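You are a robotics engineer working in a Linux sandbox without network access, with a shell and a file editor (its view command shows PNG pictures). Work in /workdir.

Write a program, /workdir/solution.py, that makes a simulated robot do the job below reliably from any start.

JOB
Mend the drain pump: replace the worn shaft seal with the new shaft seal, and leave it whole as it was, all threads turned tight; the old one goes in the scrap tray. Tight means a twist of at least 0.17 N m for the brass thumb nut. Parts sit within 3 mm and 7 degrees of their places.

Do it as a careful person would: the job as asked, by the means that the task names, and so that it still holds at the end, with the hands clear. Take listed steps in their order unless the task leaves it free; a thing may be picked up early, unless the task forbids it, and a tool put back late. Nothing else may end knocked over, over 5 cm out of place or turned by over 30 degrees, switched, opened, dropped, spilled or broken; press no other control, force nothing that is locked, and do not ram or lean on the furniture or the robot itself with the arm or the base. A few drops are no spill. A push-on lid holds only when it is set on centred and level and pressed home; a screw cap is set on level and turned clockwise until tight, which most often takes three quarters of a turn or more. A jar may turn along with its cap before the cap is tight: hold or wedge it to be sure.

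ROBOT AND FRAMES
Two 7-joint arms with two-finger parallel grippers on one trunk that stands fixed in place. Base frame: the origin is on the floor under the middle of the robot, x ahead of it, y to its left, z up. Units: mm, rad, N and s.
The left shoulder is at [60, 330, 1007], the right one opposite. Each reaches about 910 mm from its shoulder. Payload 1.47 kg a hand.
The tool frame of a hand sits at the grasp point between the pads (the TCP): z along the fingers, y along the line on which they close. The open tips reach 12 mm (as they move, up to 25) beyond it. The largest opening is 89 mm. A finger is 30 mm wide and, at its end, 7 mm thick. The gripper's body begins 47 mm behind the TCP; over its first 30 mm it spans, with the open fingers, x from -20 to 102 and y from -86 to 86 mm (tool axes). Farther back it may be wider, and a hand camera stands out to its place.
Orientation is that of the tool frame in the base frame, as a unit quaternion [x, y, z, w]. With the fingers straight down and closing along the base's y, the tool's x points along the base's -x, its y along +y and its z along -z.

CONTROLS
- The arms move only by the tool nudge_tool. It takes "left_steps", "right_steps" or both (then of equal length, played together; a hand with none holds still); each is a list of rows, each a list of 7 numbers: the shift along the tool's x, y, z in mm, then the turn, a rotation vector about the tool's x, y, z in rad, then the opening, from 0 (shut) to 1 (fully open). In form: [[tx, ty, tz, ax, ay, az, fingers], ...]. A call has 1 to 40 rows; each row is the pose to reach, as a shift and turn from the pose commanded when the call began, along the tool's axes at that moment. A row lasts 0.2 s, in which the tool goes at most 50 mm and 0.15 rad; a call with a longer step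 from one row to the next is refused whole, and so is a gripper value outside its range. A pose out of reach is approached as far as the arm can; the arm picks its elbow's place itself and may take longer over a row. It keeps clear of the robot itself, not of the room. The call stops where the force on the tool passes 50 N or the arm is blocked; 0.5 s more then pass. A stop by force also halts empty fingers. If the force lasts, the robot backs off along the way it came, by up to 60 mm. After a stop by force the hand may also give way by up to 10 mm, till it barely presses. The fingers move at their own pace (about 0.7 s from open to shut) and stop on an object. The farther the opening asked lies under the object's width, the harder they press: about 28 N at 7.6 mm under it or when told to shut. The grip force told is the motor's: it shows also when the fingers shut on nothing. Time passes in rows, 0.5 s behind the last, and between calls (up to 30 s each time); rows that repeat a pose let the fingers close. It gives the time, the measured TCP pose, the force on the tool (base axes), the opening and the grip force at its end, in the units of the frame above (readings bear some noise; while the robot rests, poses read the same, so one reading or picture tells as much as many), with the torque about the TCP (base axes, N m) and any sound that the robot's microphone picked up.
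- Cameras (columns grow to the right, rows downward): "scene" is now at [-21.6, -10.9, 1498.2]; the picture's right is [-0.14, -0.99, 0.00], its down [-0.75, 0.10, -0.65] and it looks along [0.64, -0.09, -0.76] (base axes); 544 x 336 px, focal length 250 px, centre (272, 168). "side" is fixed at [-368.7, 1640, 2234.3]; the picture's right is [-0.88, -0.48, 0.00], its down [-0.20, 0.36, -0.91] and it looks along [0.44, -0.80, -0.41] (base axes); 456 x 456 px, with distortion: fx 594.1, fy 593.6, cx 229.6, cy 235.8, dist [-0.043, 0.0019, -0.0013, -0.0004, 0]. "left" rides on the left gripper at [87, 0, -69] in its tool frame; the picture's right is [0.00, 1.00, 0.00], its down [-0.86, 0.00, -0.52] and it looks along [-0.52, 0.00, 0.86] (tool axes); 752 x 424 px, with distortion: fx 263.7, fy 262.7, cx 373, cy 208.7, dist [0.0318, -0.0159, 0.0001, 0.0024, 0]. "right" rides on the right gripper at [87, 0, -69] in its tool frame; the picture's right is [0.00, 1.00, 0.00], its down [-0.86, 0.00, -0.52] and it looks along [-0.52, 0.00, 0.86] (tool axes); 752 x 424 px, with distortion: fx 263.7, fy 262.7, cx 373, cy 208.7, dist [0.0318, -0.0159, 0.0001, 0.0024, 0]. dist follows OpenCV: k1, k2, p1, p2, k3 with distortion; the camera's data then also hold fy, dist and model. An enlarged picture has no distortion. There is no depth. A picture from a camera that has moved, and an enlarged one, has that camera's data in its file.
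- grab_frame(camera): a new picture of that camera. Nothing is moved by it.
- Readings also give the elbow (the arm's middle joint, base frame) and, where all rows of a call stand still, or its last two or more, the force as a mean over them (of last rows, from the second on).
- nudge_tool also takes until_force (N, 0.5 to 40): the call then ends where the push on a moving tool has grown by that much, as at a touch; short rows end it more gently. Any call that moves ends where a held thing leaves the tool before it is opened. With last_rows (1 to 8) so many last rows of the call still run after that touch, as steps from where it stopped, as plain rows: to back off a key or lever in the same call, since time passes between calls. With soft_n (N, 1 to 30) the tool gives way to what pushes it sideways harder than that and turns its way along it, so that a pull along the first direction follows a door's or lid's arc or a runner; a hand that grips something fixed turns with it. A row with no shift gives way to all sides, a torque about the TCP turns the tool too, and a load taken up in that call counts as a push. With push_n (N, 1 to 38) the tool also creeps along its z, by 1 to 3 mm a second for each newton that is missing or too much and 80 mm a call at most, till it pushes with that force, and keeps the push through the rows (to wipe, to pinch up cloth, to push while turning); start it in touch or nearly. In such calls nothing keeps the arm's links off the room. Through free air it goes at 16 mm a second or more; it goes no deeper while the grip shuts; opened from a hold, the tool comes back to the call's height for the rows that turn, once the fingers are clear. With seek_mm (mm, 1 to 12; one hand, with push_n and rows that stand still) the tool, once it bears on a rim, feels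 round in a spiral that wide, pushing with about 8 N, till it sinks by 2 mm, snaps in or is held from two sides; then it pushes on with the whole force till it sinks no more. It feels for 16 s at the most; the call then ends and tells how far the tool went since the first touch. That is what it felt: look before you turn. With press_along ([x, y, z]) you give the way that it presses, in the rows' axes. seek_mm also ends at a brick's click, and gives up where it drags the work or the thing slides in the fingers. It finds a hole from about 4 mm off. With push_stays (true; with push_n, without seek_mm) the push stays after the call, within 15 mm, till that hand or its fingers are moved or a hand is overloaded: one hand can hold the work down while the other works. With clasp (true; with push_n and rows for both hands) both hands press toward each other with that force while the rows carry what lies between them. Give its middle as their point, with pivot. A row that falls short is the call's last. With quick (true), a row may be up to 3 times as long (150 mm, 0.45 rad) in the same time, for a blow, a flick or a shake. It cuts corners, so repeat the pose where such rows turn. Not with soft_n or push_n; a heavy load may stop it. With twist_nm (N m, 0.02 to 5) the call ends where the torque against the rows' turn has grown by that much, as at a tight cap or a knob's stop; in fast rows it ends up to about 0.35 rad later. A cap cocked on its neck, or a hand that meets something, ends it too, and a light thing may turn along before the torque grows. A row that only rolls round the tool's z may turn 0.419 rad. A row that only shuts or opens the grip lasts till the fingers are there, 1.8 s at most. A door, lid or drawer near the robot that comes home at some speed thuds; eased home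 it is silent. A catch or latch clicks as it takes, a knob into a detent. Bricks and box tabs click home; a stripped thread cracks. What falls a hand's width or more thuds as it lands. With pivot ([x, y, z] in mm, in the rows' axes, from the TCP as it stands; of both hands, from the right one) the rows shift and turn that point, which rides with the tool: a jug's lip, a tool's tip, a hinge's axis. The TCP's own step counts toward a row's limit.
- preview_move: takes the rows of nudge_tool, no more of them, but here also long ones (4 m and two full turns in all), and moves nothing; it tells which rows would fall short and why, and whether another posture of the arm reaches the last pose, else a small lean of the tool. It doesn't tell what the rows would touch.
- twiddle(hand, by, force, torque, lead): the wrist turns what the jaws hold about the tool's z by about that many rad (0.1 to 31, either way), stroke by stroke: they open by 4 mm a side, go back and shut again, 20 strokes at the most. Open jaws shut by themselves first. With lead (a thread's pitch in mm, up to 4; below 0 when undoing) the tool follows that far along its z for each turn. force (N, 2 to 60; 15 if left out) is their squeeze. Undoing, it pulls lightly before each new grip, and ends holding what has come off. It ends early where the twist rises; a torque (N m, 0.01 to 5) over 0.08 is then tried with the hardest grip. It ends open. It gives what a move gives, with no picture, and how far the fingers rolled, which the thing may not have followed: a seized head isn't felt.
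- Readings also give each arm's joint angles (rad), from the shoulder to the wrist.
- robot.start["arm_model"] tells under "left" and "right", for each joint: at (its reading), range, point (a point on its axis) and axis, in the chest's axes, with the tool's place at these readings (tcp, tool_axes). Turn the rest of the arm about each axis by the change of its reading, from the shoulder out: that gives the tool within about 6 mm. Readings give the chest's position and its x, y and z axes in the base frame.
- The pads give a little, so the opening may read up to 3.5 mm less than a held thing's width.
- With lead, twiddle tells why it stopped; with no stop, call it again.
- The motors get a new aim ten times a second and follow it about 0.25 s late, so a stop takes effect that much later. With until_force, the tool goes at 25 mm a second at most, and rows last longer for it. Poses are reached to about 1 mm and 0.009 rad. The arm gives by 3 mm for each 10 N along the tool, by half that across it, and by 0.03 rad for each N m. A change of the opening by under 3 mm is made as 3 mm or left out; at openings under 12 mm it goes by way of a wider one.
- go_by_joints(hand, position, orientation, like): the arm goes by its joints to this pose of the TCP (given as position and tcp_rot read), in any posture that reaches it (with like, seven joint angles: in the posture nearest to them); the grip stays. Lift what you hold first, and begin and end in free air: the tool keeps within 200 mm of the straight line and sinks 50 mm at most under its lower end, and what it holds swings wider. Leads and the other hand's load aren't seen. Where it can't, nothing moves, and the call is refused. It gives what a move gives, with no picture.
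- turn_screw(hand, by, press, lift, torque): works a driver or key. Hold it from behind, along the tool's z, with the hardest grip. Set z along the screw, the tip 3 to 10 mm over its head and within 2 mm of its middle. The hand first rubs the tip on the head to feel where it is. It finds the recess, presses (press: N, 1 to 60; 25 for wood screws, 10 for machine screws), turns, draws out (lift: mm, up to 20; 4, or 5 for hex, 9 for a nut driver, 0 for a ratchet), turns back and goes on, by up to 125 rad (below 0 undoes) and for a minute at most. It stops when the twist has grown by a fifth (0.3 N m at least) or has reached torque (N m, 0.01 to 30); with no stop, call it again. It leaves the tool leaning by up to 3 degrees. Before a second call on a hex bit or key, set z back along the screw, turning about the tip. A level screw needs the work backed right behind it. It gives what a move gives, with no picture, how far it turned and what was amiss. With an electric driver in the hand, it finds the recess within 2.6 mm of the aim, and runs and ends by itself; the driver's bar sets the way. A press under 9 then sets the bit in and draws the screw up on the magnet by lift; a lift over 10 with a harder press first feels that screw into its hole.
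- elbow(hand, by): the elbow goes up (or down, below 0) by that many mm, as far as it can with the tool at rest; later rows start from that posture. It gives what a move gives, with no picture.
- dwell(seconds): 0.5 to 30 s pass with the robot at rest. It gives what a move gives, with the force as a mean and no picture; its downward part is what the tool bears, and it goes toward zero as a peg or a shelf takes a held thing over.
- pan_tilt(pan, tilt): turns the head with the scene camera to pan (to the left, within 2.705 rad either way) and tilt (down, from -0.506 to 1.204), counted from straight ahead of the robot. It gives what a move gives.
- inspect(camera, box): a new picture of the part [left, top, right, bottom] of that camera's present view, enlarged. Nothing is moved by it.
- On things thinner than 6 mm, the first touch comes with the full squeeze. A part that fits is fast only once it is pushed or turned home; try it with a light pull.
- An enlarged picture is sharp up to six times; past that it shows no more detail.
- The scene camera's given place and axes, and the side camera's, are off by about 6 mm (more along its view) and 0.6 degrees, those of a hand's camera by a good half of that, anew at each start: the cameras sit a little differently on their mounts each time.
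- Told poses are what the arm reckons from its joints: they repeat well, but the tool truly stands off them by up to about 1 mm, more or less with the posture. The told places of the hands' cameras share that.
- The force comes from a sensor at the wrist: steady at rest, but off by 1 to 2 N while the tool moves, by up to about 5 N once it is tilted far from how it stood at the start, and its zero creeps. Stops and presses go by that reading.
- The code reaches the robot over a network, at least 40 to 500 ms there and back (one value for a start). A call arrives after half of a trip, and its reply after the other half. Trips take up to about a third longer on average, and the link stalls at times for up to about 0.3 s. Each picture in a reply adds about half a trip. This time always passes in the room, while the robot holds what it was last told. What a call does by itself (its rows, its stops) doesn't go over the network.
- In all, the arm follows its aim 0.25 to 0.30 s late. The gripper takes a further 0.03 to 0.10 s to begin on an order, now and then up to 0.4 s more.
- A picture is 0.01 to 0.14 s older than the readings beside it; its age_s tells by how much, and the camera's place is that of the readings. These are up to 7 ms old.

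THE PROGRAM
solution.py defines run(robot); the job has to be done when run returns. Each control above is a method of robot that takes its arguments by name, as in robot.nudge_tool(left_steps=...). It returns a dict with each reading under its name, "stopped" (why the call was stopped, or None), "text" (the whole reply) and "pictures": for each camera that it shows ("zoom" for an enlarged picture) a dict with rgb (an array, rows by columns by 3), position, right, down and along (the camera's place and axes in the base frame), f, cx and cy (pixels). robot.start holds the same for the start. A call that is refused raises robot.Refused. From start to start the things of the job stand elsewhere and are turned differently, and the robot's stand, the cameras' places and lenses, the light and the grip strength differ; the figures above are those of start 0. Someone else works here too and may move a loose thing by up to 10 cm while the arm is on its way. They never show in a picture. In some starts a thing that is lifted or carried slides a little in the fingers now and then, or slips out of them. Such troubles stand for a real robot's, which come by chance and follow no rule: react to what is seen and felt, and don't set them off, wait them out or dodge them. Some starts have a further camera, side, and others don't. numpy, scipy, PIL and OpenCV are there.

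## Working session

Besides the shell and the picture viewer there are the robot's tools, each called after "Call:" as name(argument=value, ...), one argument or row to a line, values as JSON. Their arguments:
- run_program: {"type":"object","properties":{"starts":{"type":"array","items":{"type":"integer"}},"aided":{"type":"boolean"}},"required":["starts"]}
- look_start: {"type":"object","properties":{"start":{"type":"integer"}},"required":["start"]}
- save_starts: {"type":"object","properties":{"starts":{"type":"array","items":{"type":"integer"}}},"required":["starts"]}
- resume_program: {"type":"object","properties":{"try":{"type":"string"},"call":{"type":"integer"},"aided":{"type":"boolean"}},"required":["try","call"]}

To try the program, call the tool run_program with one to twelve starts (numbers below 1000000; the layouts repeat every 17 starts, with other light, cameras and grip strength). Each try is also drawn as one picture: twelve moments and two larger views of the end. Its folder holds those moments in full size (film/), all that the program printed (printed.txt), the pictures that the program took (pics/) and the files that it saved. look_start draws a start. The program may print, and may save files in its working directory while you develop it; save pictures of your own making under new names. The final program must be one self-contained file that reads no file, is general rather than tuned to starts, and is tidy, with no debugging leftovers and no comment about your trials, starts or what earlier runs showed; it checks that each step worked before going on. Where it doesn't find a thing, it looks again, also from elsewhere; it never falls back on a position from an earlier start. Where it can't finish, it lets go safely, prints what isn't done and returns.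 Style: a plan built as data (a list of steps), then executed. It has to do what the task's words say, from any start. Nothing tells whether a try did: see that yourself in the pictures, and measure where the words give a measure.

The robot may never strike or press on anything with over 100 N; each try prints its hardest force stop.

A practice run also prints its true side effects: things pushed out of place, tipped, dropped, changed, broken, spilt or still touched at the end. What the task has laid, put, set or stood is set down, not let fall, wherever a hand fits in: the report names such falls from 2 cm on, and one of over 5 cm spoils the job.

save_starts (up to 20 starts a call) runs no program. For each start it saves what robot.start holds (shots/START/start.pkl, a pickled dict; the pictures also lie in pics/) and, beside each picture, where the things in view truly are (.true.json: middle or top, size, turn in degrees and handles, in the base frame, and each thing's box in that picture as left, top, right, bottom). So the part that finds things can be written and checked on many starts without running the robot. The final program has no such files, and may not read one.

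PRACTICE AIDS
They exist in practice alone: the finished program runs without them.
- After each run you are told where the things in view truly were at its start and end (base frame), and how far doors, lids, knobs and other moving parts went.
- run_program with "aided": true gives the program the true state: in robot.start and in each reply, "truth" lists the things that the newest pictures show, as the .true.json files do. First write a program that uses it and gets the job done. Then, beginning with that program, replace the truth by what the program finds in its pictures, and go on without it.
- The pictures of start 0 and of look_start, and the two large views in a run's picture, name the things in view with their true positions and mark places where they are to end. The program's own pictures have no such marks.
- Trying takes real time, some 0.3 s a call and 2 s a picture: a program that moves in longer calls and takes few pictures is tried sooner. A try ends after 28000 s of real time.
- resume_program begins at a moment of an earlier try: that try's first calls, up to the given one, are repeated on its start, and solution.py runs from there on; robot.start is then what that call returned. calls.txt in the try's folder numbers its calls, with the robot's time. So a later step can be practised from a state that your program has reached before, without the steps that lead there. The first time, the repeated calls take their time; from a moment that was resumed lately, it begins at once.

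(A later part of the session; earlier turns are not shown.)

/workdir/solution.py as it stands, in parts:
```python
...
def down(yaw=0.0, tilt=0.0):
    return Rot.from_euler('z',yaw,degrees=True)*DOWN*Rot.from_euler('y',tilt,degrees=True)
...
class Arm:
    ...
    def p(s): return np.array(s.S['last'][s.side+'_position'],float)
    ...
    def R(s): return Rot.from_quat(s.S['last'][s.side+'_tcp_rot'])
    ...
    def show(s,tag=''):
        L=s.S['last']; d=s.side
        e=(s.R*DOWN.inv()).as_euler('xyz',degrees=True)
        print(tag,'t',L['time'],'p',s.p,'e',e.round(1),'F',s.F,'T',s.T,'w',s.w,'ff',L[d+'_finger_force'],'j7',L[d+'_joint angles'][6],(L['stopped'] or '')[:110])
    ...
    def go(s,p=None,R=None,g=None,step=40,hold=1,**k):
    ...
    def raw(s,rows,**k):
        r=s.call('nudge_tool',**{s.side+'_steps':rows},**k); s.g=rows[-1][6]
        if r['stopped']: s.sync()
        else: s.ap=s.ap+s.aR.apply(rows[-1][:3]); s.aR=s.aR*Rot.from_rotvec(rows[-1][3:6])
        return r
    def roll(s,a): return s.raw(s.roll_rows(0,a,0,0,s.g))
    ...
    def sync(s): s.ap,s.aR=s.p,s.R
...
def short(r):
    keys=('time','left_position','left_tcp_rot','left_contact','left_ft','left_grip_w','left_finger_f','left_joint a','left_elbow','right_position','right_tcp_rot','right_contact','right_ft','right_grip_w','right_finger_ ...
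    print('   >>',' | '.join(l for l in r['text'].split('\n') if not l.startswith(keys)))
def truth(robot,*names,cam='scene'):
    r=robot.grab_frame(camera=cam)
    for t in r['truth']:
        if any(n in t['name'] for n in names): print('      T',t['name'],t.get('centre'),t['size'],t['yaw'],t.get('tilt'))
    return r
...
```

```bash
cd /workdir && cat e1.py; cat mont.py; cat tools_list.py; cat shots/0/pics/000_scene.true.json | head -80
```

```text
def get(r,name):
    for t in r['truth']:
        if t['name']==name and 'centre' in t: return t
def run(robot):
    S={'last':robot.start}
    L=Arm(robot,'left',S); R=Arm(robot,'right',S)
    r=robot.start
    P=np.array(get(r,'back plate')['centre'][:2]); N=np.array(get(r,'new shaft seal')['centre'][:2])
    R.go([400,-330,1080])
    L.go([P[0]-40,P[1]+20,1000],down(90),g=1); L.go(R=down(180,25)); r=robot.grab_frame(camera='left'); save(r['pictures']['left'],'over'); pickle.dump(r['truth'],open('over_truth.pkl','wb'))
    q=[P[0]-15,P[1]+5,925]
    for yaw in (90,180,270):
        L.go(q,down(yaw)); r=zoom(robot,'left','cal%d'%yaw,(226,110,526,290)); pickle.dump((L.p,L.R.as_quat()),open('cal%d_pose.pkl'%yaw,'wb'))
    L.go([*P,890],down(180),g=28/88.8); L.go([*P,882]); L.go([*P,872],step=1,until_force=2,hold=0); L.show('touch')
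    L.go([*P,950]); L.go([450,330,1000])
    t=get(robot.grab_frame(camera='scene'),'new shaft seal'); print('seal',N,t)
    N=np.array(t['centre'][:2]) if t else N
    v=N-[60,-330]; az=np.degrees(np.arctan2(v[1],v[0])); tilt=15 if np.linalg.norm(v)>690 else 0
    Q=down(az-180,tilt); off=-Q.apply([0,0,25])
    R.go([*(N+off[:2]),950],down(-90),g=0.5); R.go(R=Q)
    for k in range(3):
        R.go(np.array([*N,800])+off); r=robot.grab_frame(camera='right'); save(r['pictures']['right'],'seal%d'%k)
        t=get(r,'new shaft seal'); print('seal',t)
        if t is None: break
        if np.linalg.norm(t['centre'][:2]-N)>3: N=np.array(t['centre'][:2]); R.go(np.array([*N,800])+off)
        R.go(np.array([*N,745+tilt/5])+off,step=20); R.go(g=0,hold=1); R.show('grip')
        if R.w<20: R.go(g=0.5); continue
        zoom(robot,'right','held%d_0'%k)
        for j,d in enumerate(([0,0,40],[-60,-20,50],[-100,-60,80],[-30,0,70],[0,0,10])):
            R.go(np.array([*N,745+tilt/5])+off+d); r=robot.grab_frame(camera='right') if j in(2,4) else S['last']
            t=get(r,'new shaft seal')
            if j in(2,4) or R.w<20 or S['last']['stopped']: print('   carry',j,R.w,t and (R.R.inv().apply(t['centre']-R.p),t['tilt'],t['yaw']),S['last']['stopped']); 
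            if R.w<20: short(S['last']); break
        if R.w>=20:
            zoom(robot,'right','held%d_1'%k)
            R.go(np.array([*N,742])+off,step=1.5,until_force=2,hold=0); R.show('down')
        R.go(g=0.5,hold=0)
import sys
from PIL import Image, ImageDraw
out=sys.argv[1]; cols=int(sys.argv[2]); sc=float(sys.argv[3]); fs=sys.argv[4:]
rot = sc<0; sc=abs(sc)
ims=[Image.open(f).convert('RGB') for f in fs]
ims=[i.resize((int(i.width*sc),int(i.height*sc)),Image.LANCZOS) for i in ims]
if rot: ims=[i.rotate(180) for i in ims]
w=max(i.width for i in ims); h=max(i.height for i in ims)
W=Image.new('RGB',(w*cols,h*((len(ims)+cols-1)//cols)))
for k,i in enumerate(ims):
    ImageDraw.Draw(i).text((3,3),'/'.join(fs[k].split('/')[-2:]),fill=(0,255,0))
    W.paste(i,(w*(k%cols),h*(k//cols)))
W.save(out)
import json,glob,pickle,numpy as np
for s in range(17):
    st=pickle.load(open(f'shots/{s}/start.pkl','rb'))
    if s==0:
        for k,v in st.items():
            if k not in('pictures',): print(k,repr(v)[:1800])
        print({k:(list(v.keys())) for k,v in st['pictures'].items()})
    th={}
    for f in glob.glob(f'shots/{s}/pics/*.true.json'):
        for t in json.load(open(f))['things']:
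            th[(t['name'],tuple(t.get('centre',t.get('top'))))]=t
    print('---',s,list(st['pictures']),st['left_position'],st['right_position'],st['head pan, tilt'] if 'head pan, tilt' in st else '', st['chest position'])
    for k in sorted(th):
        t=th[k]
        if 'centre' in t: print('   ',k,t['size'],t['yaw'])
{"time_s": 0.0, "things": [{"name": "new shaft seal", "centre": [709.0, -82.0, 748.0], "size": [26.0, 26.0, 16.0], "yaw": -113.0, "tilt": 0, "foot_top_z": [740.0, 756.0], "box": [261, 149, 268, 156]}, {"name": "back plate", "centre": [665.0, 30.0, 798.0], "size": [92.0, 92.0, 20.0], "yaw": -90.0, "tilt": 0, "foot_top_z": [788.0, 808.0]}, {"name": "pump cover", "centre": [661.0, 30.0, 824.0], "size": [116.0, 135.0, 60.0], "yaw": -90.0, "tilt": 0, "foot_top_z": [794.0, 854.0], "box": [221, 138, 252, 167]}, {"name": "brass thumb nut", "centre": [720.0, 30.0, 840.0], "size": [25.0, 25.0, 16.0], "yaw": -90.0, "tilt": 0, "foot_top_z": [832.0, 848.0], "box": [232, 133, 238, 139]}, {"name": "brass thumb nut", "centre": [642.0, 80.0, 840.0], "size": [25.0, 25.0, 16.0], "yaw": -90.0, "tilt": 0, "foot_top_z": [832.0, 848.0], "box": [219, 148, 226, 155]}, {"name": "brass thumb nut", "centre": [642.0, -20.0, 840.0], "size": [25.0, 25.0, 16.0], "yaw": -90.0, "tilt": 0, "foot_top_z": [832.0, 848.0], "box": [246, 145, 253, 152]}, {"name": "scrap tray", "top": [519.0, -139.0, 744.0], "size": [108.0, 88.0], "yaw": -40.0}, {"name": "scrap tray", "centre": [519.0, -139.0, 752.0], "size": [120.0, 100.0, 24.0], "yaw": -40.0, "tilt": 0, "foot_top_z": [740.0, 764.0], "box": [266, 169, 305, 204]}, {"name": "pump kit board", "centre": [620.0, 30.0, 735.0], "size": [660.0, 340.0, 10.0], "yaw": -90.0, "tilt": 0, "foot_top_z": [730.0, 740.0], "box": [144, 136, 333, 222]}, {"name":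 "pump motor", "centre": [665.0, 30.0, 792.0], "size": [156.0, 156.0, 104.0], "yaw": -90.0, "tilt": 0, "foot_top_z": [740.0, 844.0], "box": [219, 148, 260, 181]}]}
```

```bash
cd /workdir && python3 mont.py tmp/m1.png 2 1 runs/012_start1/over.png runs/012_start2/over.png runs/012_start4/over.png runs/012_start5/over.png runs/012_start1/cal180.png runs/012_start2/cal90.png && python3 mont.py tmp/m2.png 2 1 runs/011_start0/in2.png runs/011_start0/in3.png runs/011_start0/in4.png runs/011_start0/in5.png runs/011_start0/imp_parked.png runs/011_start0/plate_parked.png; ls runs/011_start0 runs/010_start0 runs/009_start0
```

```text
runs/009_start0:
calls.txt
cover.pkl
cover.png
film
film.png
held0.pkl
held0.png
held1.pkl
held1.png
held2.pkl
held2.png
parked0.pkl
parked0.png
parked1.pkl
parked1.png
parked2.pkl
parked2.png
pics
printed.txt
solution.py

runs/010_start0:
calls.txt
cover_held.pkl
cover_held.png
cover_parked.pkl
cover_parked.png
cover_up.pkl
cover_up.png
film
film.png
in1.pkl
in1.png
pics
printed.txt
side1.pkl
side1.png
solution.py

runs/011_start0:
calls.txt
cap_held.pkl
cap_held.png
cap_parked.pkl
cap_parked.png
cap_up.pkl
cap_up.png
film
film.png
hold_r.pkl
hold_r.png
hold_s.pkl
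hold_s.png
imp_held.pkl
imp_held.png
imp_parked.pkl
imp_parked.png
imp_up.pkl
imp_up.png
in2.pkl
in2.png
in3.pkl
in3.png
in4.pkl
in4.png
in5.pkl
in5.png
in5b.pkl
in5b.png
pics
plate_held.pkl
plate_held.png
plate_parked.pkl
plate_parked.png
plate_up.pkl
plate_up.png
printed.txt
seal_held.pkl
seal_held.png
seal_parked.pkl
seal_parked.png
seal_up.pkl
seal_up.png
solution.py
```

View /workdir/tmp/m1.png

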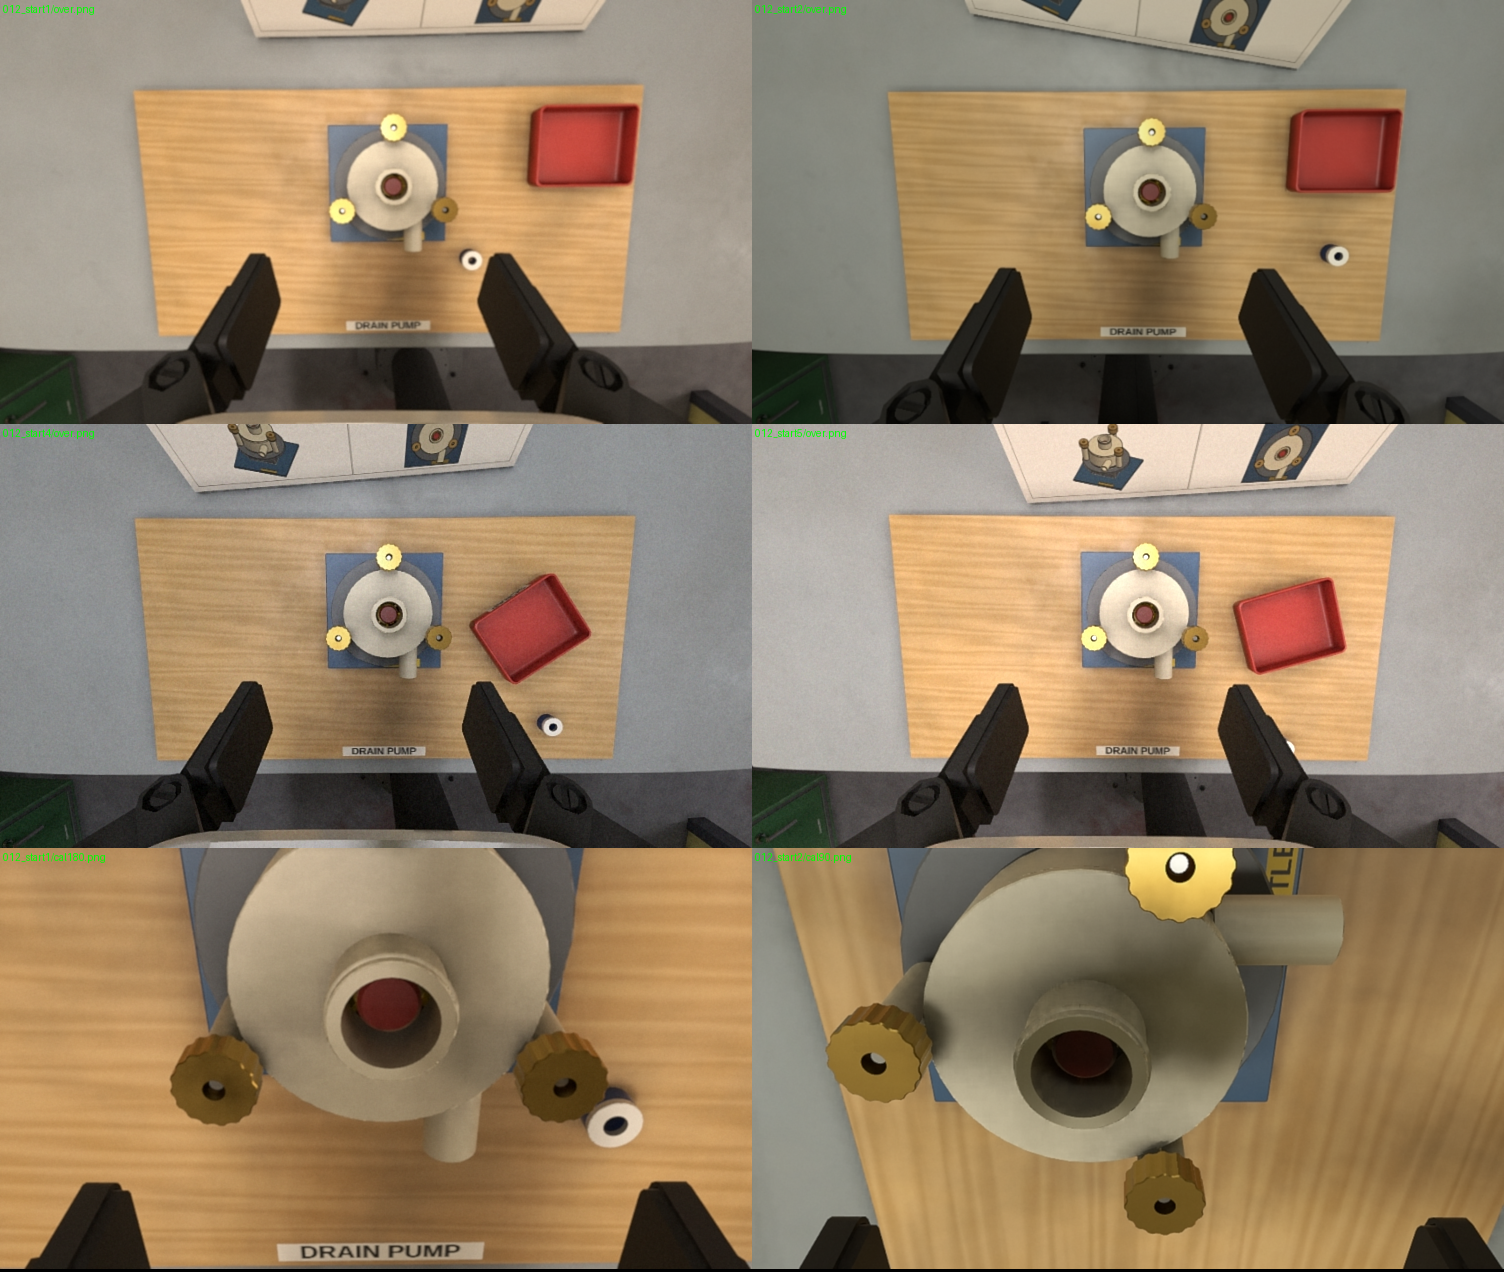

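View /workdir/tmp/m2.png

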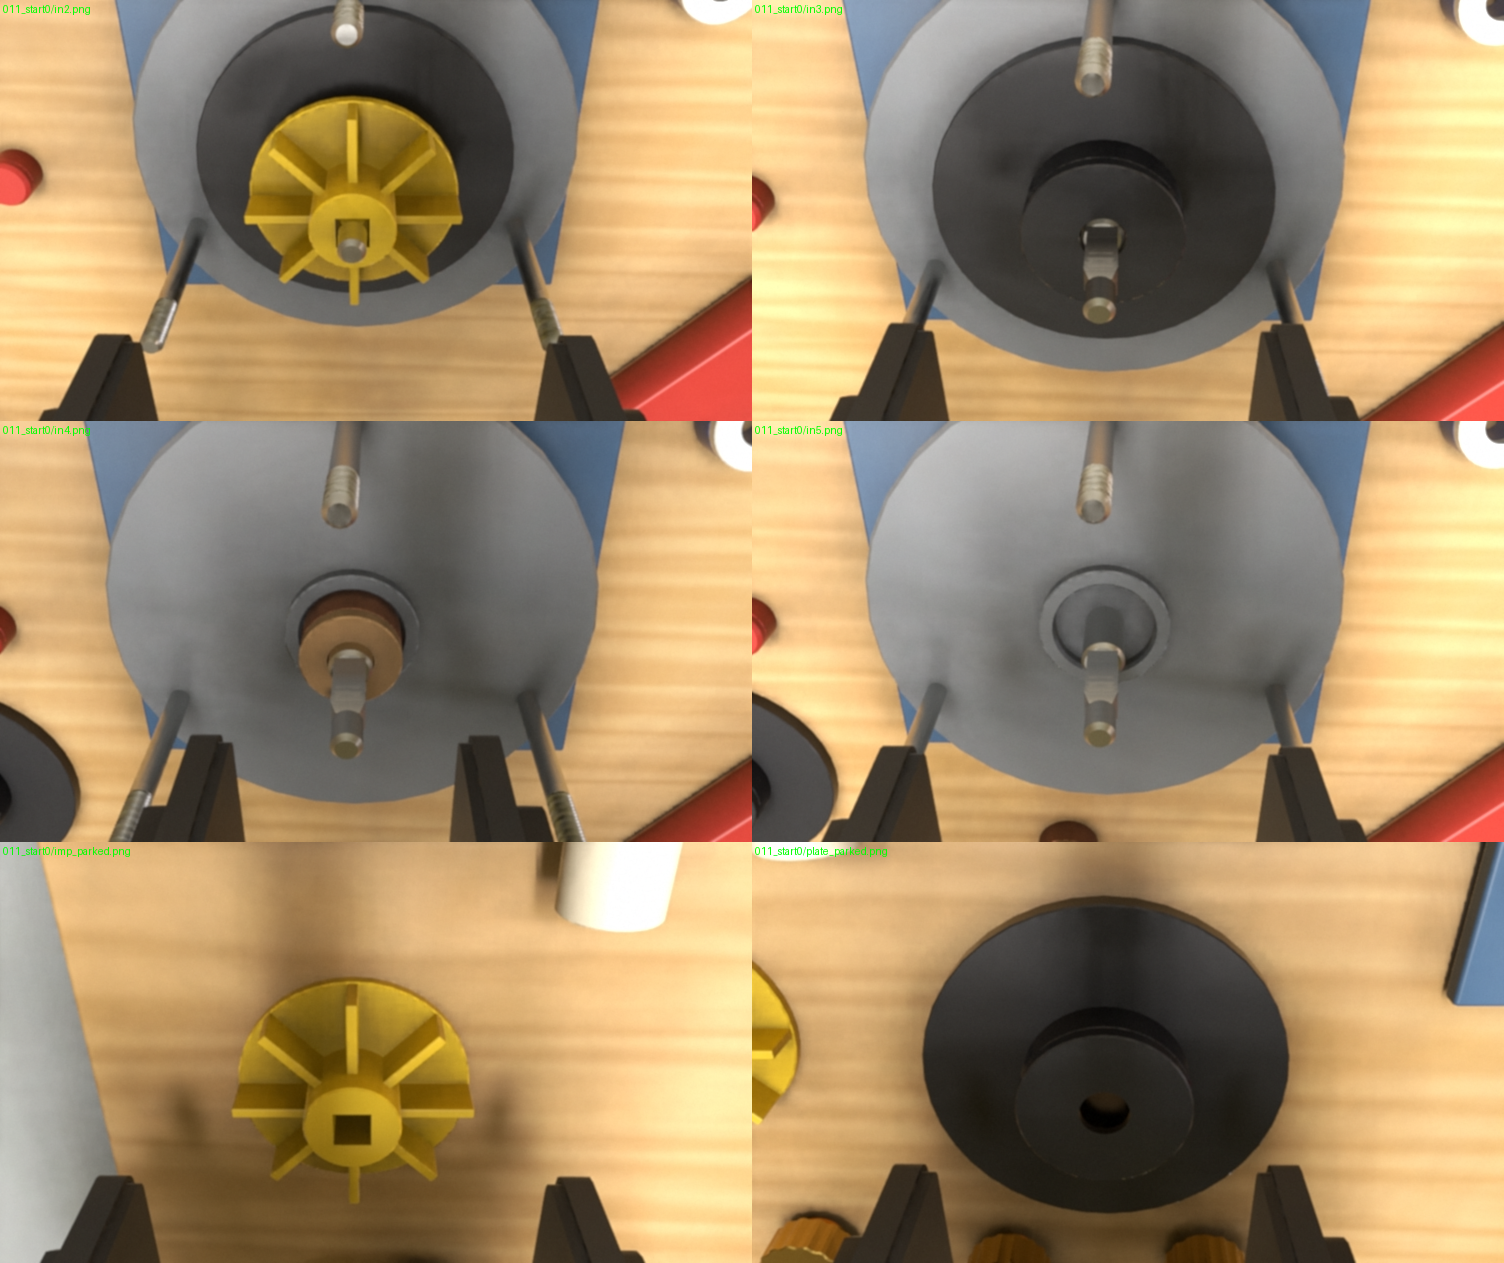

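```bash
cd /workdir && tail -5 runs/011_start0/calls.txt | cut -c1-300; tail -30 runs/011_start0/printed.txt | cut -c1-220; sed -n '/^def run/,$p' runs/011_start0/solution.py
```

```text
198 409.0 s nudge_tool
199 410.8 s nudge_tool
200 410.8 s inspect
201 412.8 s nudge_tool
202 412.9 s grab_frame
 t 364.4 p [577.    7.3 863. ] e [ -0.2 -35.1  15. ] F [ 0.8 -0.6 -0.4] T [0.09 0.06 0.05] w 4.0 ff 0.1 j7 -1.997 
near t 367.3 p [610.5  15.7 822.3] e [ -0.2 -35.1  15. ] F [ 0.7 -0.6 -0.4] T [0.08 0.05 0.05] w 4.0 ff 0.1 j7 -1.97 
touch t 369.3 p [610.4  16.1 817.6] e [ -0.2 -35.1  15. ] F [ 0.6 -0.8  0.7] T [0.07 0.06 0.05] w 3.5 ff 0.1 j7 -1.974 stopped in row 7 (right hand): the force on the tool changed by as much as was asked; the commanded p
press t 371.0 p [610.4  16.4 817.6] e [ -0.  -35.2  15. ] F [-0.37 -1.5   3.06] T [0.06 0.11 0.06] w 3.5 ff 0.1 j7 -1.969 
press t 372.2 p [610.5  16.9 817.7] e [  0.1 -35.3  14.9] F [-0.93 -1.73  5.41] T [0.09 0.1  0.06] w 3.5 ff 0.1 j7 -1.963 
press t 374.1 p [610.5  18.4 817.7] e [  0.5 -35.3  14.8] F [-1.52 -0.71  7.17] T [0.03 0.1  0.  ] w 4.5 ff 0.0 j7 -1.969 
pull t 375.3 p [665.9  30.5 825.6] e [ -0.2   0.2 179.9] F [ 1.41 -0.88 -4.41] T [ 0.02 -0.17 -0.02] w 25.9 ff 27.7 j7 0.264 
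pull t 376.5 p [665.9  30.5 825.6] e [ -0.2   0.2 180. ] F [ 1.21 -0.9  -7.7 ] T [ 0.02 -0.14 -0.01] w 25.9 ff 28.2 j7 0.264 
pull t 377.8 p [665.7  30.8 826.8] e [ -0.2   0.1 180. ] F [-0.1  -0.38 -8.78] T [ 0.01 -0.07 -0.01] w 25.9 ff 28.7 j7 0.264 
pull t 379.0 p [665.8  30.8 828.1] e [ -0.2   0.2 179.9] F [-0.29 -0.27 -8.77] T [ 0.   -0.05  0.  ] w 25.9 ff 28.1 j7 0.264 
pull t 380.2 p [665.8  30.8 828.3] e [ -0.2   0.2 180. ] F [-0.05 -0.44 -8.76] T [ 0.01 -0.13  0.  ] w 25.9 ff 28.1 j7 0.264 
pull t 381.4 p [665.6  30.9 829.5] e [ -0.2   0.1 180. ] F [-0.47 -0.27 -8.83] T [ 0.04 -0.07 -0.01] w 25.9 ff 28.0 j7 0.264 
pull t 382.7 p [665.3  30.8 830.9] e [ -0.2   0.2 180. ] F [-0.2  -0.28 -8.88] T [ 0.01 -0.11  0.  ] w 25.9 ff 27.5 j7 0.265 
pull t 383.9 p [665.5  30.9 831.8] e [ -0.2   0.1 180. ] F [-0.2  -0.25 -8.91] T [ 0.   -0.06  0.  ] w 25.9 ff 28.3 j7 0.265 
pull t 385.1 p [665.8  30.8 833.1] e [ -0.2  -0.  179.9] F [-1.91  0.16 -8.63] T [-0.01  0.   -0.01] w 25.9 ff 27.5 j7 0.265 
pull t 386.4 p [666.   30.9 835. ] e [ -0.2   0.2 179.9] F [-1.05 -0.15 -6.97] T [-0.03 -0.05 -0.01] w 25.9 ff 27.8 j7 0.265 
pull t 387.6 p [666.   30.9 835. ] e [ -0.2   0.2 179.9] F [-0.09 -0.3  -6.51] T [-0.03 -0.09 -0.01] w 25.9 ff 28.1 j7 0.265 
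pull t 388.9 p [666.2  30.9 839.2] e [ -0.2   0.3 179.9] F [-0.64  0.17 -2.94] T [-0.05 -0.1  -0.01] w 25.9 ff 28.1 j7 0.267 
 t 396.0 p [665.5  31.2 885.3] e [ -0.2   0.1 179.9] F [-0.6 -0.1  0. ] T [ 0.01 -0.1   0.  ] w 25.9 ff 27.2 j7 0.284 
set down t 401.0 p [526.1  50.5 773.9] e [ -0.2   0.1 180. ] F [-0.3  0.  -0.2] T [-0.01 -0.04 -0.02] w 25.9 ff 27.7 j7 0.279 
      T new shaft seal [709.0, -82.0, 748.0] [26.0, 26.0, 16.0] -113.0 0
      T back plate [563.0, 190.0, 750.0] [92.0, 92.0, 20.0] -90.0 0
      T impeller [575.0, 295.0, 750.0] [56.0, 56.0, 20.0] -90.0 0
      T pump cover [692.0, 270.0, 770.0] [116.0, 135.0, 60.0] -90.0 0
      T impeller cap [636.0, 159.0, 746.0] [18.0, 18.0, 13.0] -90.0 0
      T brass thumb nut [502.0, 277.0, 748.0] [25.0, 25.0, 16.0] -65.0 0
      T brass thumb nut [496.0, 161.0, 748.0] [25.0, 25.0, 16.0] -114.0 0
      T brass thumb nut [496.0, 220.0, 748.0] [25.0, 25.0, 16.0] -107.0 0
      T worn shaft seal [523.0, 50.0, 748.0] [26.0, 26.0, 16.0] -90.0 0
      T pump motor [662.0, 31.0, 792.0] [156.0, 156.0, 104.0] -90.0 0
def run(robot):
    S={'last':robot.start}
    L=Arm(robot,'left',S); R=Arm(robot,'right',S)
    P=np.array([665,30.0]); D=down(180)
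    L.go([*P,900],D,g=0.55); L.go([*P,861],step=15); L.go(g=0,hold=2)
    L.go([*P,920],step=15); park(L,P+(30,240),794-861)
    L.go(L.ap+[0,0,70]); L.go([*P,900],g=0.35)
    L.go([*P,854.5],step=15); L.go(g=0,hold=2); zoom(robot,'left','cap_held')
    L.go([*P,862],step=1); L.go([*P,885]); zoom(robot,'left','cap_up')
    park(L,P+(-30,130),828-854.5); zoom(robot,'left','cap_parked',B)
    L.go(L.ap+[0,0,80]); L.go([*P,900],g=70/88.8); zoom(robot,'left','in2',B)
    z=809.5+tip(56)
    L.go([*P,z],step=20); L.go(g=0,hold=2); L.show('imp'); zoom(robot,'left','imp_held',(256,170,496,340))
    for dz in (2,5,15,35,70):
        L.go([*P,z+dz],step=10,hold=3); L.show('lift')
    zoom(robot,'left','imp_up',(256,170,496,340))
    park(L,P+(-90,265),808-z); zoom(robot,'left','imp_parked',B)
    L.go(L.ap+[0,0,80]); L.go([*P,880],g=58/88.8); zoom(robot,'left','in3',B)
    z=797+24
    L.go([*P,z],step=20,until_force=6); L.go(g=0,hold=2); L.show('plate'); zoom(robot,'left','plate_held',(226,110,526,330))
    for dz in (2,5,15,35,70):
        L.go([*P,z+dz],step=10,hold=3); L.show('lift')
    zoom(robot,'left','plate_up',(226,110,526,330))
    park(L,P+(-100,160),788-z); zoom(robot,'left','plate_parked',B)
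    L.go(L.ap+[0,0,90]); L.go([*P,875],g=40/88.8); zoom(robot,'left','in4',B)
    r=truth(robot,'seal','motor','plate','imp',cam='left')
    t=[t for t in r['truth'] if 'worn' in t['name'] and 'foot_top_z' in t][0]
    z=t['foot_top_z'][1]-9+25
    L.go([*P,z],step=15,until_force=6); L.go(g=0,hold=2); L.show('seal'); zoom(robot,'left','seal_held')
    free=False
    for dz in (2,3,4,5,6,7,8):
        L.go([*P,z+dz],hold=2); L.show('pull')
        if dz>2 and L.F[2]>-2: free=True; break
    truth(robot,'seal','motor',cam='left')
    if not free: L.go([*P,z])
    az=15; Q=down(az,-35); tipp=np.array([*(P-42*np.array([np.cos(np.radians(az)),np.sin(np.radians(az))])),788+5]); p=tipp-Q.apply([0,0,25])
    R.go([450,-120,900],Q,g=0.05); R.show(); R.go(p-Q.apply([0,0,60])); R.show(); R.go(p+[0,0,8],step=15,until_force=5); R.show('near')
    R.go(p-[0,0,8],step=1.5,until_force=4,hold=0); R.show('touch'); zoom(robot,'right','hold_r',(176,100,576,400))
    r=robot.inspect(camera='scene',box=[170,60,330,200]); save(r['pictures']['zoom'],'hold_s')
    for i in range(3): R.go(R.ap-[0,0,2],hold=2); R.show('press')
    if not free:
        for dz in range(2,14):
            L.go([*P,z+dz],hold=2); L.show('pull')
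            if dz>2 and L.F[2]>-2: free=True; break
    R.go(R.ap+[0,0,15]); R.go(R.ap-Q.apply([0,0,120])); R.go([366,-300,1050],down(0))
    L.go([*P,z+60],step=10); L.show(); zoom(robot,'left','seal_up')
    park(L,P+(-140,20),t['foot_top_z'][0]-z); zoom(robot,'left','seal_parked',B)
    L.go(L.ap+[0,0,90]); L.go([*P,875],g=60/88.8); zoom(robot,'left','in5',B)
    L.go([665,30,900],down(180,30)); L.go([720,30,880],down(180,-30)); zoom(robot,'left','in5b',(226,110,526,330))
    L.go([*P,900],D); truth(robot,'seal','motor','plate','imp','nut','cover',cam='scene')
```

```bash
cd /workdir && ls runs/011_start0/film runs/011_start0/pics | head -40;  sed -n '/^def run/,$p' runs/009_start0/solution.py; sed -n '/^def run/,$p' runs/010_start0/solution.py
```

```text
runs/011_start0/film:
00_261s.png
01_262s.png
02_276s.png
03_292s.png
04_308s.png
05_325s.png
06_343s.png
07_362s.png
08_383s.png
09_403s.png
10_413s.png
11_413s.png

runs/011_start0/pics:
119_scene.json
119_scene.png
134_zoom.json
134_zoom.png
137_zoom.json
137_zoom.png
144_zoom.json
144_zoom.png
147_zoom.json
147_zoom.png
150_zoom.json
150_zoom.png
157_zoom.json
157_zoom.png
163_zoom.json
163_zoom.png
166_zoom.json
166_zoom.png
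170_zoom.json
170_zoom.png
176_zoom.json
176_zoom.png
182_zoom.json
182_zoom.png
186_zoom.json
def run(robot):
    S={'last':robot.start}
    L=Arm(robot,'left',S); R=Arm(robot,'right',S)
    P=np.array([665,30.0]); L.ap=np.array([642,80,868.0])
    for i,(xy,spot) in enumerate([((642,80),(-170,130)),((642,-20),(-170,190))]):
        if i:
            L.go([*xy,900],down(170),g=0.42); L.show()
            L.go([*xy,859.5],step=20)
            L.roll(-165); L.show()
        undo(L,xy,859.5,0 if i else 5.47,i==1)
        truth(robot,'nut',cam='left')
        L.go(L.ap+[0,0,25],step=10); L.show(); L.roll(-160); L.go(R=down(170)); zoom(robot,'left','held%d'%i)
        park(L,P+spot,832-859.5)
        zoom(robot,'left','parked%d'%i,(276,130,476,290))
        L.go(L.ap+[0,0,90])
    az=-24.4; A=50
    R0=down(180+az,15); c=np.array([720,30,836.0]); p0=c-R0.apply([0,0,25])
    L.go(p0+[0,0,40],R0,g=0.42)
    p,Q=about(c,p0,R0,-A); L.go(p+[0,0,30],Q); L.go(p,step=15); L.show()
    z=0
    for k in range(32):
        poses=[]
        if k: poses+=[(L.ap,L.aR,OP)]+[(*about(c,p0,R0,a,z),OP) for a in np.linspace(A,-A,6)[1:]]
        poses+=[(*about(c,p0,R0,-A,z),SH)]
        poses+=[(*about(c,p0,R0,a,z),SH) for a in np.linspace(-A,A,6)[1:]]
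        z+=2*A/360; test=z>5.9
        if test: poses+=[(*about(c,p0,R0,A,z+4),SH)]*3
        L.play(poses,quick=True); L.show('turns %.2f'%z)
        if test and L.F[2]>-1.5: break
    truth(robot,'nut',cam='left')
    L.go(L.ap+[0,0,25],step=10); L.go(R=R0); zoom(robot,'left','held2')
    park(L,P+(-170,250),832-p0[2]); zoom(robot,'left','parked2',(276,130,476,290))
    L.go(L.ap+[0,0,100]); L.go([*P,910],down(170),g=0.6); zoom(robot,'left','cover',(226,110,526,330))
    truth(robot,'nut','cover')
def run(robot):
    S={'last':robot.start}
    L=Arm(robot,'left',S); R=Arm(robot,'right',S)
    P=np.array([665,30.0])
    L.go([*P,900],down(180),g=0.55); L.go([*P,861],step=15); L.go(g=0,hold=3); L.show('cover')
    zoom(robot,'left','cover_held',(226,110,526,330))
    for dz in (2,6,20,55):
        L.go([*P,861+dz],step=10,hold=3); L.show('lift')
    zoom(robot,'left','cover_up',(226,110,526,330))
    park(L,P+(30,240),794-861); zoom(robot,'left','cover_parked',(226,110,526,330))
    L.go(L.ap+[0,0,70]); L.go([*P,910],g=0.5)
    zoom(robot,'left','in1',(276,130,476,290))
    truth(robot,'cover','cap','imp','seal','plate',cam='left')
    R.go([600,-150,950],down(0)); R.go([665,-100,880],down(80,-40),g=1); R.show()
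    zoom(robot,'right','side1',(226,110,526,330))
    R.go([500,-200,1000],down(0))
    L.go([*P,854.5],g=0.35,step=15); L.go(g=0,hold=3); L.show('cap')
    for dz in (1,2,3,4,5,6,7,8,10,12):
        L.go([*P,854.5+dz],hold=2); L.show('pull')
        if L.F[2]<-13: break
    truth(robot,'motor','cap','imp',cam='left')
```

```bash
cd /workdir && cat > e2.py <<'EOF'
def pick(A,xy,z,op,Q=None):
    A.go([*xy,max(A.ap[2],z+50)],Q,g=op/88.8); A.go([*xy,z+30]); A.go([*xy,z],step=15,until_force=8); A.go(g=0,hold=2); A.show('grip')
def insert(robot,L,P,ztop,zseat,force,name):
    L.go([*L.ap[:2],ztop+8]); L.go([*P,ztop+8]); L.go([*P,ztop+1])
    L.go([*P,zseat-4],step=3,until_force=3,hold=0); L.show(name+' first'); short(L.S['last'])
    for f in force:
        if L.p[2]>zseat+6 and f==force[0]:
            L.raw([[0,0,0,0,0,0,0]]*10,push_n=f,seek_mm=4); L.sync(); L.show('seek %d'%f); short(L.S['last'])
        else:
            L.raw([[0,0,0,0,0,0,0]]*10,push_n=f); L.sync(); L.show('push %d'%f); short(L.S['last'])
    L.go(g=(L.w+12)/88.8,hold=1); L.show('open'); L.go(L.ap+[0,0,60]); truth(robot,name,'motor',cam='left')
def run(robot):
    S={'last':robot.start}
    L=Arm(robot,'left',S); R=Arm(robot,'right',S)
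    P=np.array([662.3,31.0]); D=down(180)
    L.go([500,200,950])
    N=np.array([709,-82.0]); Q=down(21-180,12); off=-Q.apply([0,0,25])
    R.go([650,-150,950],down(-90),g=0.5); R.go(R=Q); R.go(np.array([*N,800])+off); R.go(np.array([*N,747.5])+off,step=20); R.go(g=0,hold=1); R.show('grip')
    R.go(R.ap+[0,0,40]); R.go(np.array([600,-130,790])+off); R.go(np.array([545,-45,790])+off); R.go(np.array([545,-45,752])+off); R.go(np.array([545,-45,744])+off,step=1.5,until_force=2,hold=0); R.go(g=0.5); R.go(R.ap+[0,0,100]); R.go([400,-330,1000])
    pick(L,(545,-45),770,45,D)
    insert(robot,L,P,841+30,788+30,(5,10,15,20,30),'new shaft')
    pick(L,(563,190),773,58); insert(robot,L,P,841+33,821,(5,10),'plate')
    pick(L,(575,295),763.5,70); insert(robot,L,P,841+23.5,831.5,(5,10,20,30),'impeller')
    pick(L,(636,159),766.5,31); insert(robot,L,P,841+26.5,854.5,(5,10,20,30),'cap')
    pick(L,(696,270),807,49); insert(robot,L,P,844+67,861,(5,10),'cover')
    pick(L,(496,161),767.5,37); xy=P+(-23,50)
    L.go([*L.ap[:2],885]); L.go([*xy,885]); L.roll(165); L.go([*xy,874]); L.go([*xy,858],step=2,until_force=2,hold=0); L.show('nut on'); truth(robot,'nut',cam='left')
EOF
./mk.sh e2.py; cat mk.sh; sed -n '/^OP/,/^def run/p' runs/009_start0/solution.py
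```

```text
#!/bin/bash
cat lib0.py $1 > solution.py
OP,SH=34/88.8,16/88.8
def undo(L,xy,z,turns,first):
    for k in range(10):
        rows=[]; dz=z+turns-L.ap[2]
        if not first:
            rows+=[[0,0,0,0,0,0,OP],[0,0,-dz,0,0,0,OP]]+L.roll_rows(0,-330,dz,dz,OP); a0=-330
        else: a0=0
        rows+=[[0,0,-dz,0,0,-float(np.radians(a0)),SH]]
        rows+=L.roll_rows(a0,a0+330,dz,dz,SH); turns+=330/360
        test=turns>5.4
        if test: rows+=[[0,0,-(dz+0.9+4),0,0,rows[-1][5],SH]]*3
        L.raw(rows); L.show('turns %.2f'%turns); first=False
        if test and L.F[2]>-1.5: break
def run(robot):
```

Call:
resume_program(
  try="011_start0",
  call=202,
  aided=true,
)

```text
start 0: the program ran to its end; ended at 597 s after 96 calls; force stops 1, the hardest at 59 N; side effects: pump base was pushed out of place; pump nut2 is still touched; picture: runs/013_start0/film.png
truly, at the start (base frame, mm): new shaft seal middle [709.0, -82.0, 748.0], turned -113.0 degrees; back plate middle [665.0, 30.0, 798.0], turned -90.0 degrees; pump cover middle [661.0, 30.0, 824.0], turned -90.0 degrees; brass thumb nut middle [720.0, 30.0, 840.0], turned -90.0 degrees; brass thumb nut middle [642.0, 80.0, 840.0], turned -90.0 degrees; brass thumb nut middle [642.0, -20.0, 840.0], turned -90.0 degrees; scrap tray top [519.0, -139.0, 744.0], turned -40.0 degrees; scrap tray middle [519.0, -139.0, 752.0], turned -40.0 degrees; pump kit board middle [620.0, 30.0, 735.0], turned -90.0 degrees; pump motor middle [665.0, 30.0, 792.0], turned -90.0 degrees
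truly, at the end (base frame, mm): back plate middle [656.0, 276.0, 798.0], turned -62.0 degrees; impeller middle [656.0, 277.0, 819.0], turned -73.0 degrees; pump cover middle [691.0, 436.0, 760.0], turned -134.0 degrees; brass thumb nut middle [502.0, 277.0, 748.0], turned -65.0 degrees; brass thumb nut middle [640.0, 83.0, 839.0], turned 27.0 degrees; brass thumb nut middle [496.0, 220.0, 748.0], turned -107.0 degrees; worn shaft seal middle [523.0, 50.0, 748.0], turned -90.0 degrees; scrap tray top [520.0, -139.0, 744.0], turned -40.0 degrees; pump kit board middle [621.0, 30.0, 735.0], turned -90.0 degrees; pump motor middle [656.0, 277.0, 792.0], turned -69.0 degrees; scrap tray middle [520.0, -139.0, 752.0], turned -40.0 degrees; leaflet middle [927.0, 98.0, 863.0], turned -91.0 degrees; valve kit board middle [905.0, 254.0, 551.0], turned -90.0 degrees
 the hardest at 59 N
push 10 t 549.0 p [663.8  28.5 782.8] e [  2.2   1.4 179.2] F [-0.25 -0.21 -0.41] T [ 0.   -0.04  0.  ] w 0.0 ff 22.1 j7 0.89 
   >> left joints allow a turn about the tool's z of: [4.014, -2.094] | stops so far: 1, the hardest at 59 N
push 20 t 551.6 p [664.8  27.5 764.8] e [  2.1   1.  179.1] F [-5.79  4.01 11.93] T [ 0.23  0.48 -0.06] w 0.0 ff 21.6 j7 0.885 
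   >> left joints allow a turn about the tool's z of: [4.014, -2.094] | stops so far: 1, the hardest at 59 N
push 30 t 554.2 p [665.   27.3 764.7] e [  2.1   0.7 179. ] F [-14.    10.13  28.51] T [ 0.33  0.74 -0.09] w 0.0 ff 21.4 j7 0.876 
   >> left joints allow a turn about the tool's z of: [4.014, -2.094] | stops so far: 1, the hardest at 59 N
open t 555.9 p [664.8  25.4 765. ] e [  2.1   0.8 178.9] F [-1.28 -0.7   3.04] T [ 0.01 -0.01  0.02] w 12.0 ff 0.0 j7 0.878 
      T pump motor [631.0, 144.0, 792.0] [156.0, 156.0, 104.0] -102.0 0
grip t 563.4 p [697.6 268.8 833.1] e [  2.3   2.3 179.1] F [ 0.1   0.19 -1.91] T [-0.04 -0.11  0.01] w 0.0 ff 22.0 j7 0.576 
cover first t 572.7 p [657.8  32.4 858.2] e [  2.2   1.6 179.1] F [-0.3 -0.2 -0.4] T [ 0.02 -0.04  0.  ] w 0.0 ff 21.9 j7 0.88 
   >> left joints allow a turn about the tool's z of: [4.014, -2.269] | stops so far: 1, the hardest at 59 N
push 5 t 575.3 p [658.1  31.2 834.4] e [  2.2   1.6 179.1] F [-0.31 -0.24 -0.49] T [-0.01 -0.08  0.  ] w 0.0 ff 22.1 j7 0.89 
   >> left joints allow a turn about the tool's z of: [4.014, -2.094] | stops so far: 1, the hardest at 59 N
push 10 t 578.0 p [659.1  29.2 790.7] e [  2.2   1.6 179. ] F [-0.31 -0.29 -0.53] T [ 0.01 -0.05  0.  ] w 0.0 ff 22.0 j7 0.904 
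   >> left joints allow a turn about the tool's z of: [4.014, -2.094] | stops so far: 1, the hardest at 59 N
open t 579.2 p [659.1  29.3 790.7] e [  2.2   1.6 179.1] F [-0.48 -0.14 -0.58] T [ 0.03 -0.08  0.01] w 12.0 ff 0.0 j7 0.904 
      T pump cover [691.0, 436.0, 760.0] [116.0, 135.0, 60.0] -134.0 0
      T pump motor [656.0, 277.0, 792.0] [156.0, 156.0, 104.0] -69.0 0
grip t 587.5 p [495.3 161.  767.9] e [  2.2   1.6 179.1] F [-0.43 -0.16 -0.64] T [ 0.06 -0.07  0.  ] w 24.8 ff 27.7 j7 1.11 
nut on t 596.5 p [639.8  84.6 859. ] e [ -1.6  -2.9 -40.7] F [-0.4 -0.1 -1. ] T [ 0.01 -0.06  0.01] w 24.8 ff 27.8 j7 3.063 
      T brass thumb nut [502.0, 277.0, 748.0] [25.0, 25.0, 16.0] -65.0 0
      T brass thumb nut [640.0, 83.0, 839.0] [25.0, 25.0, 16.0] 27.0 6
      T brass thumb nut [496.0, 220.0, 748.0] [25.0, 25.0, 16.0] -107.0 0
```

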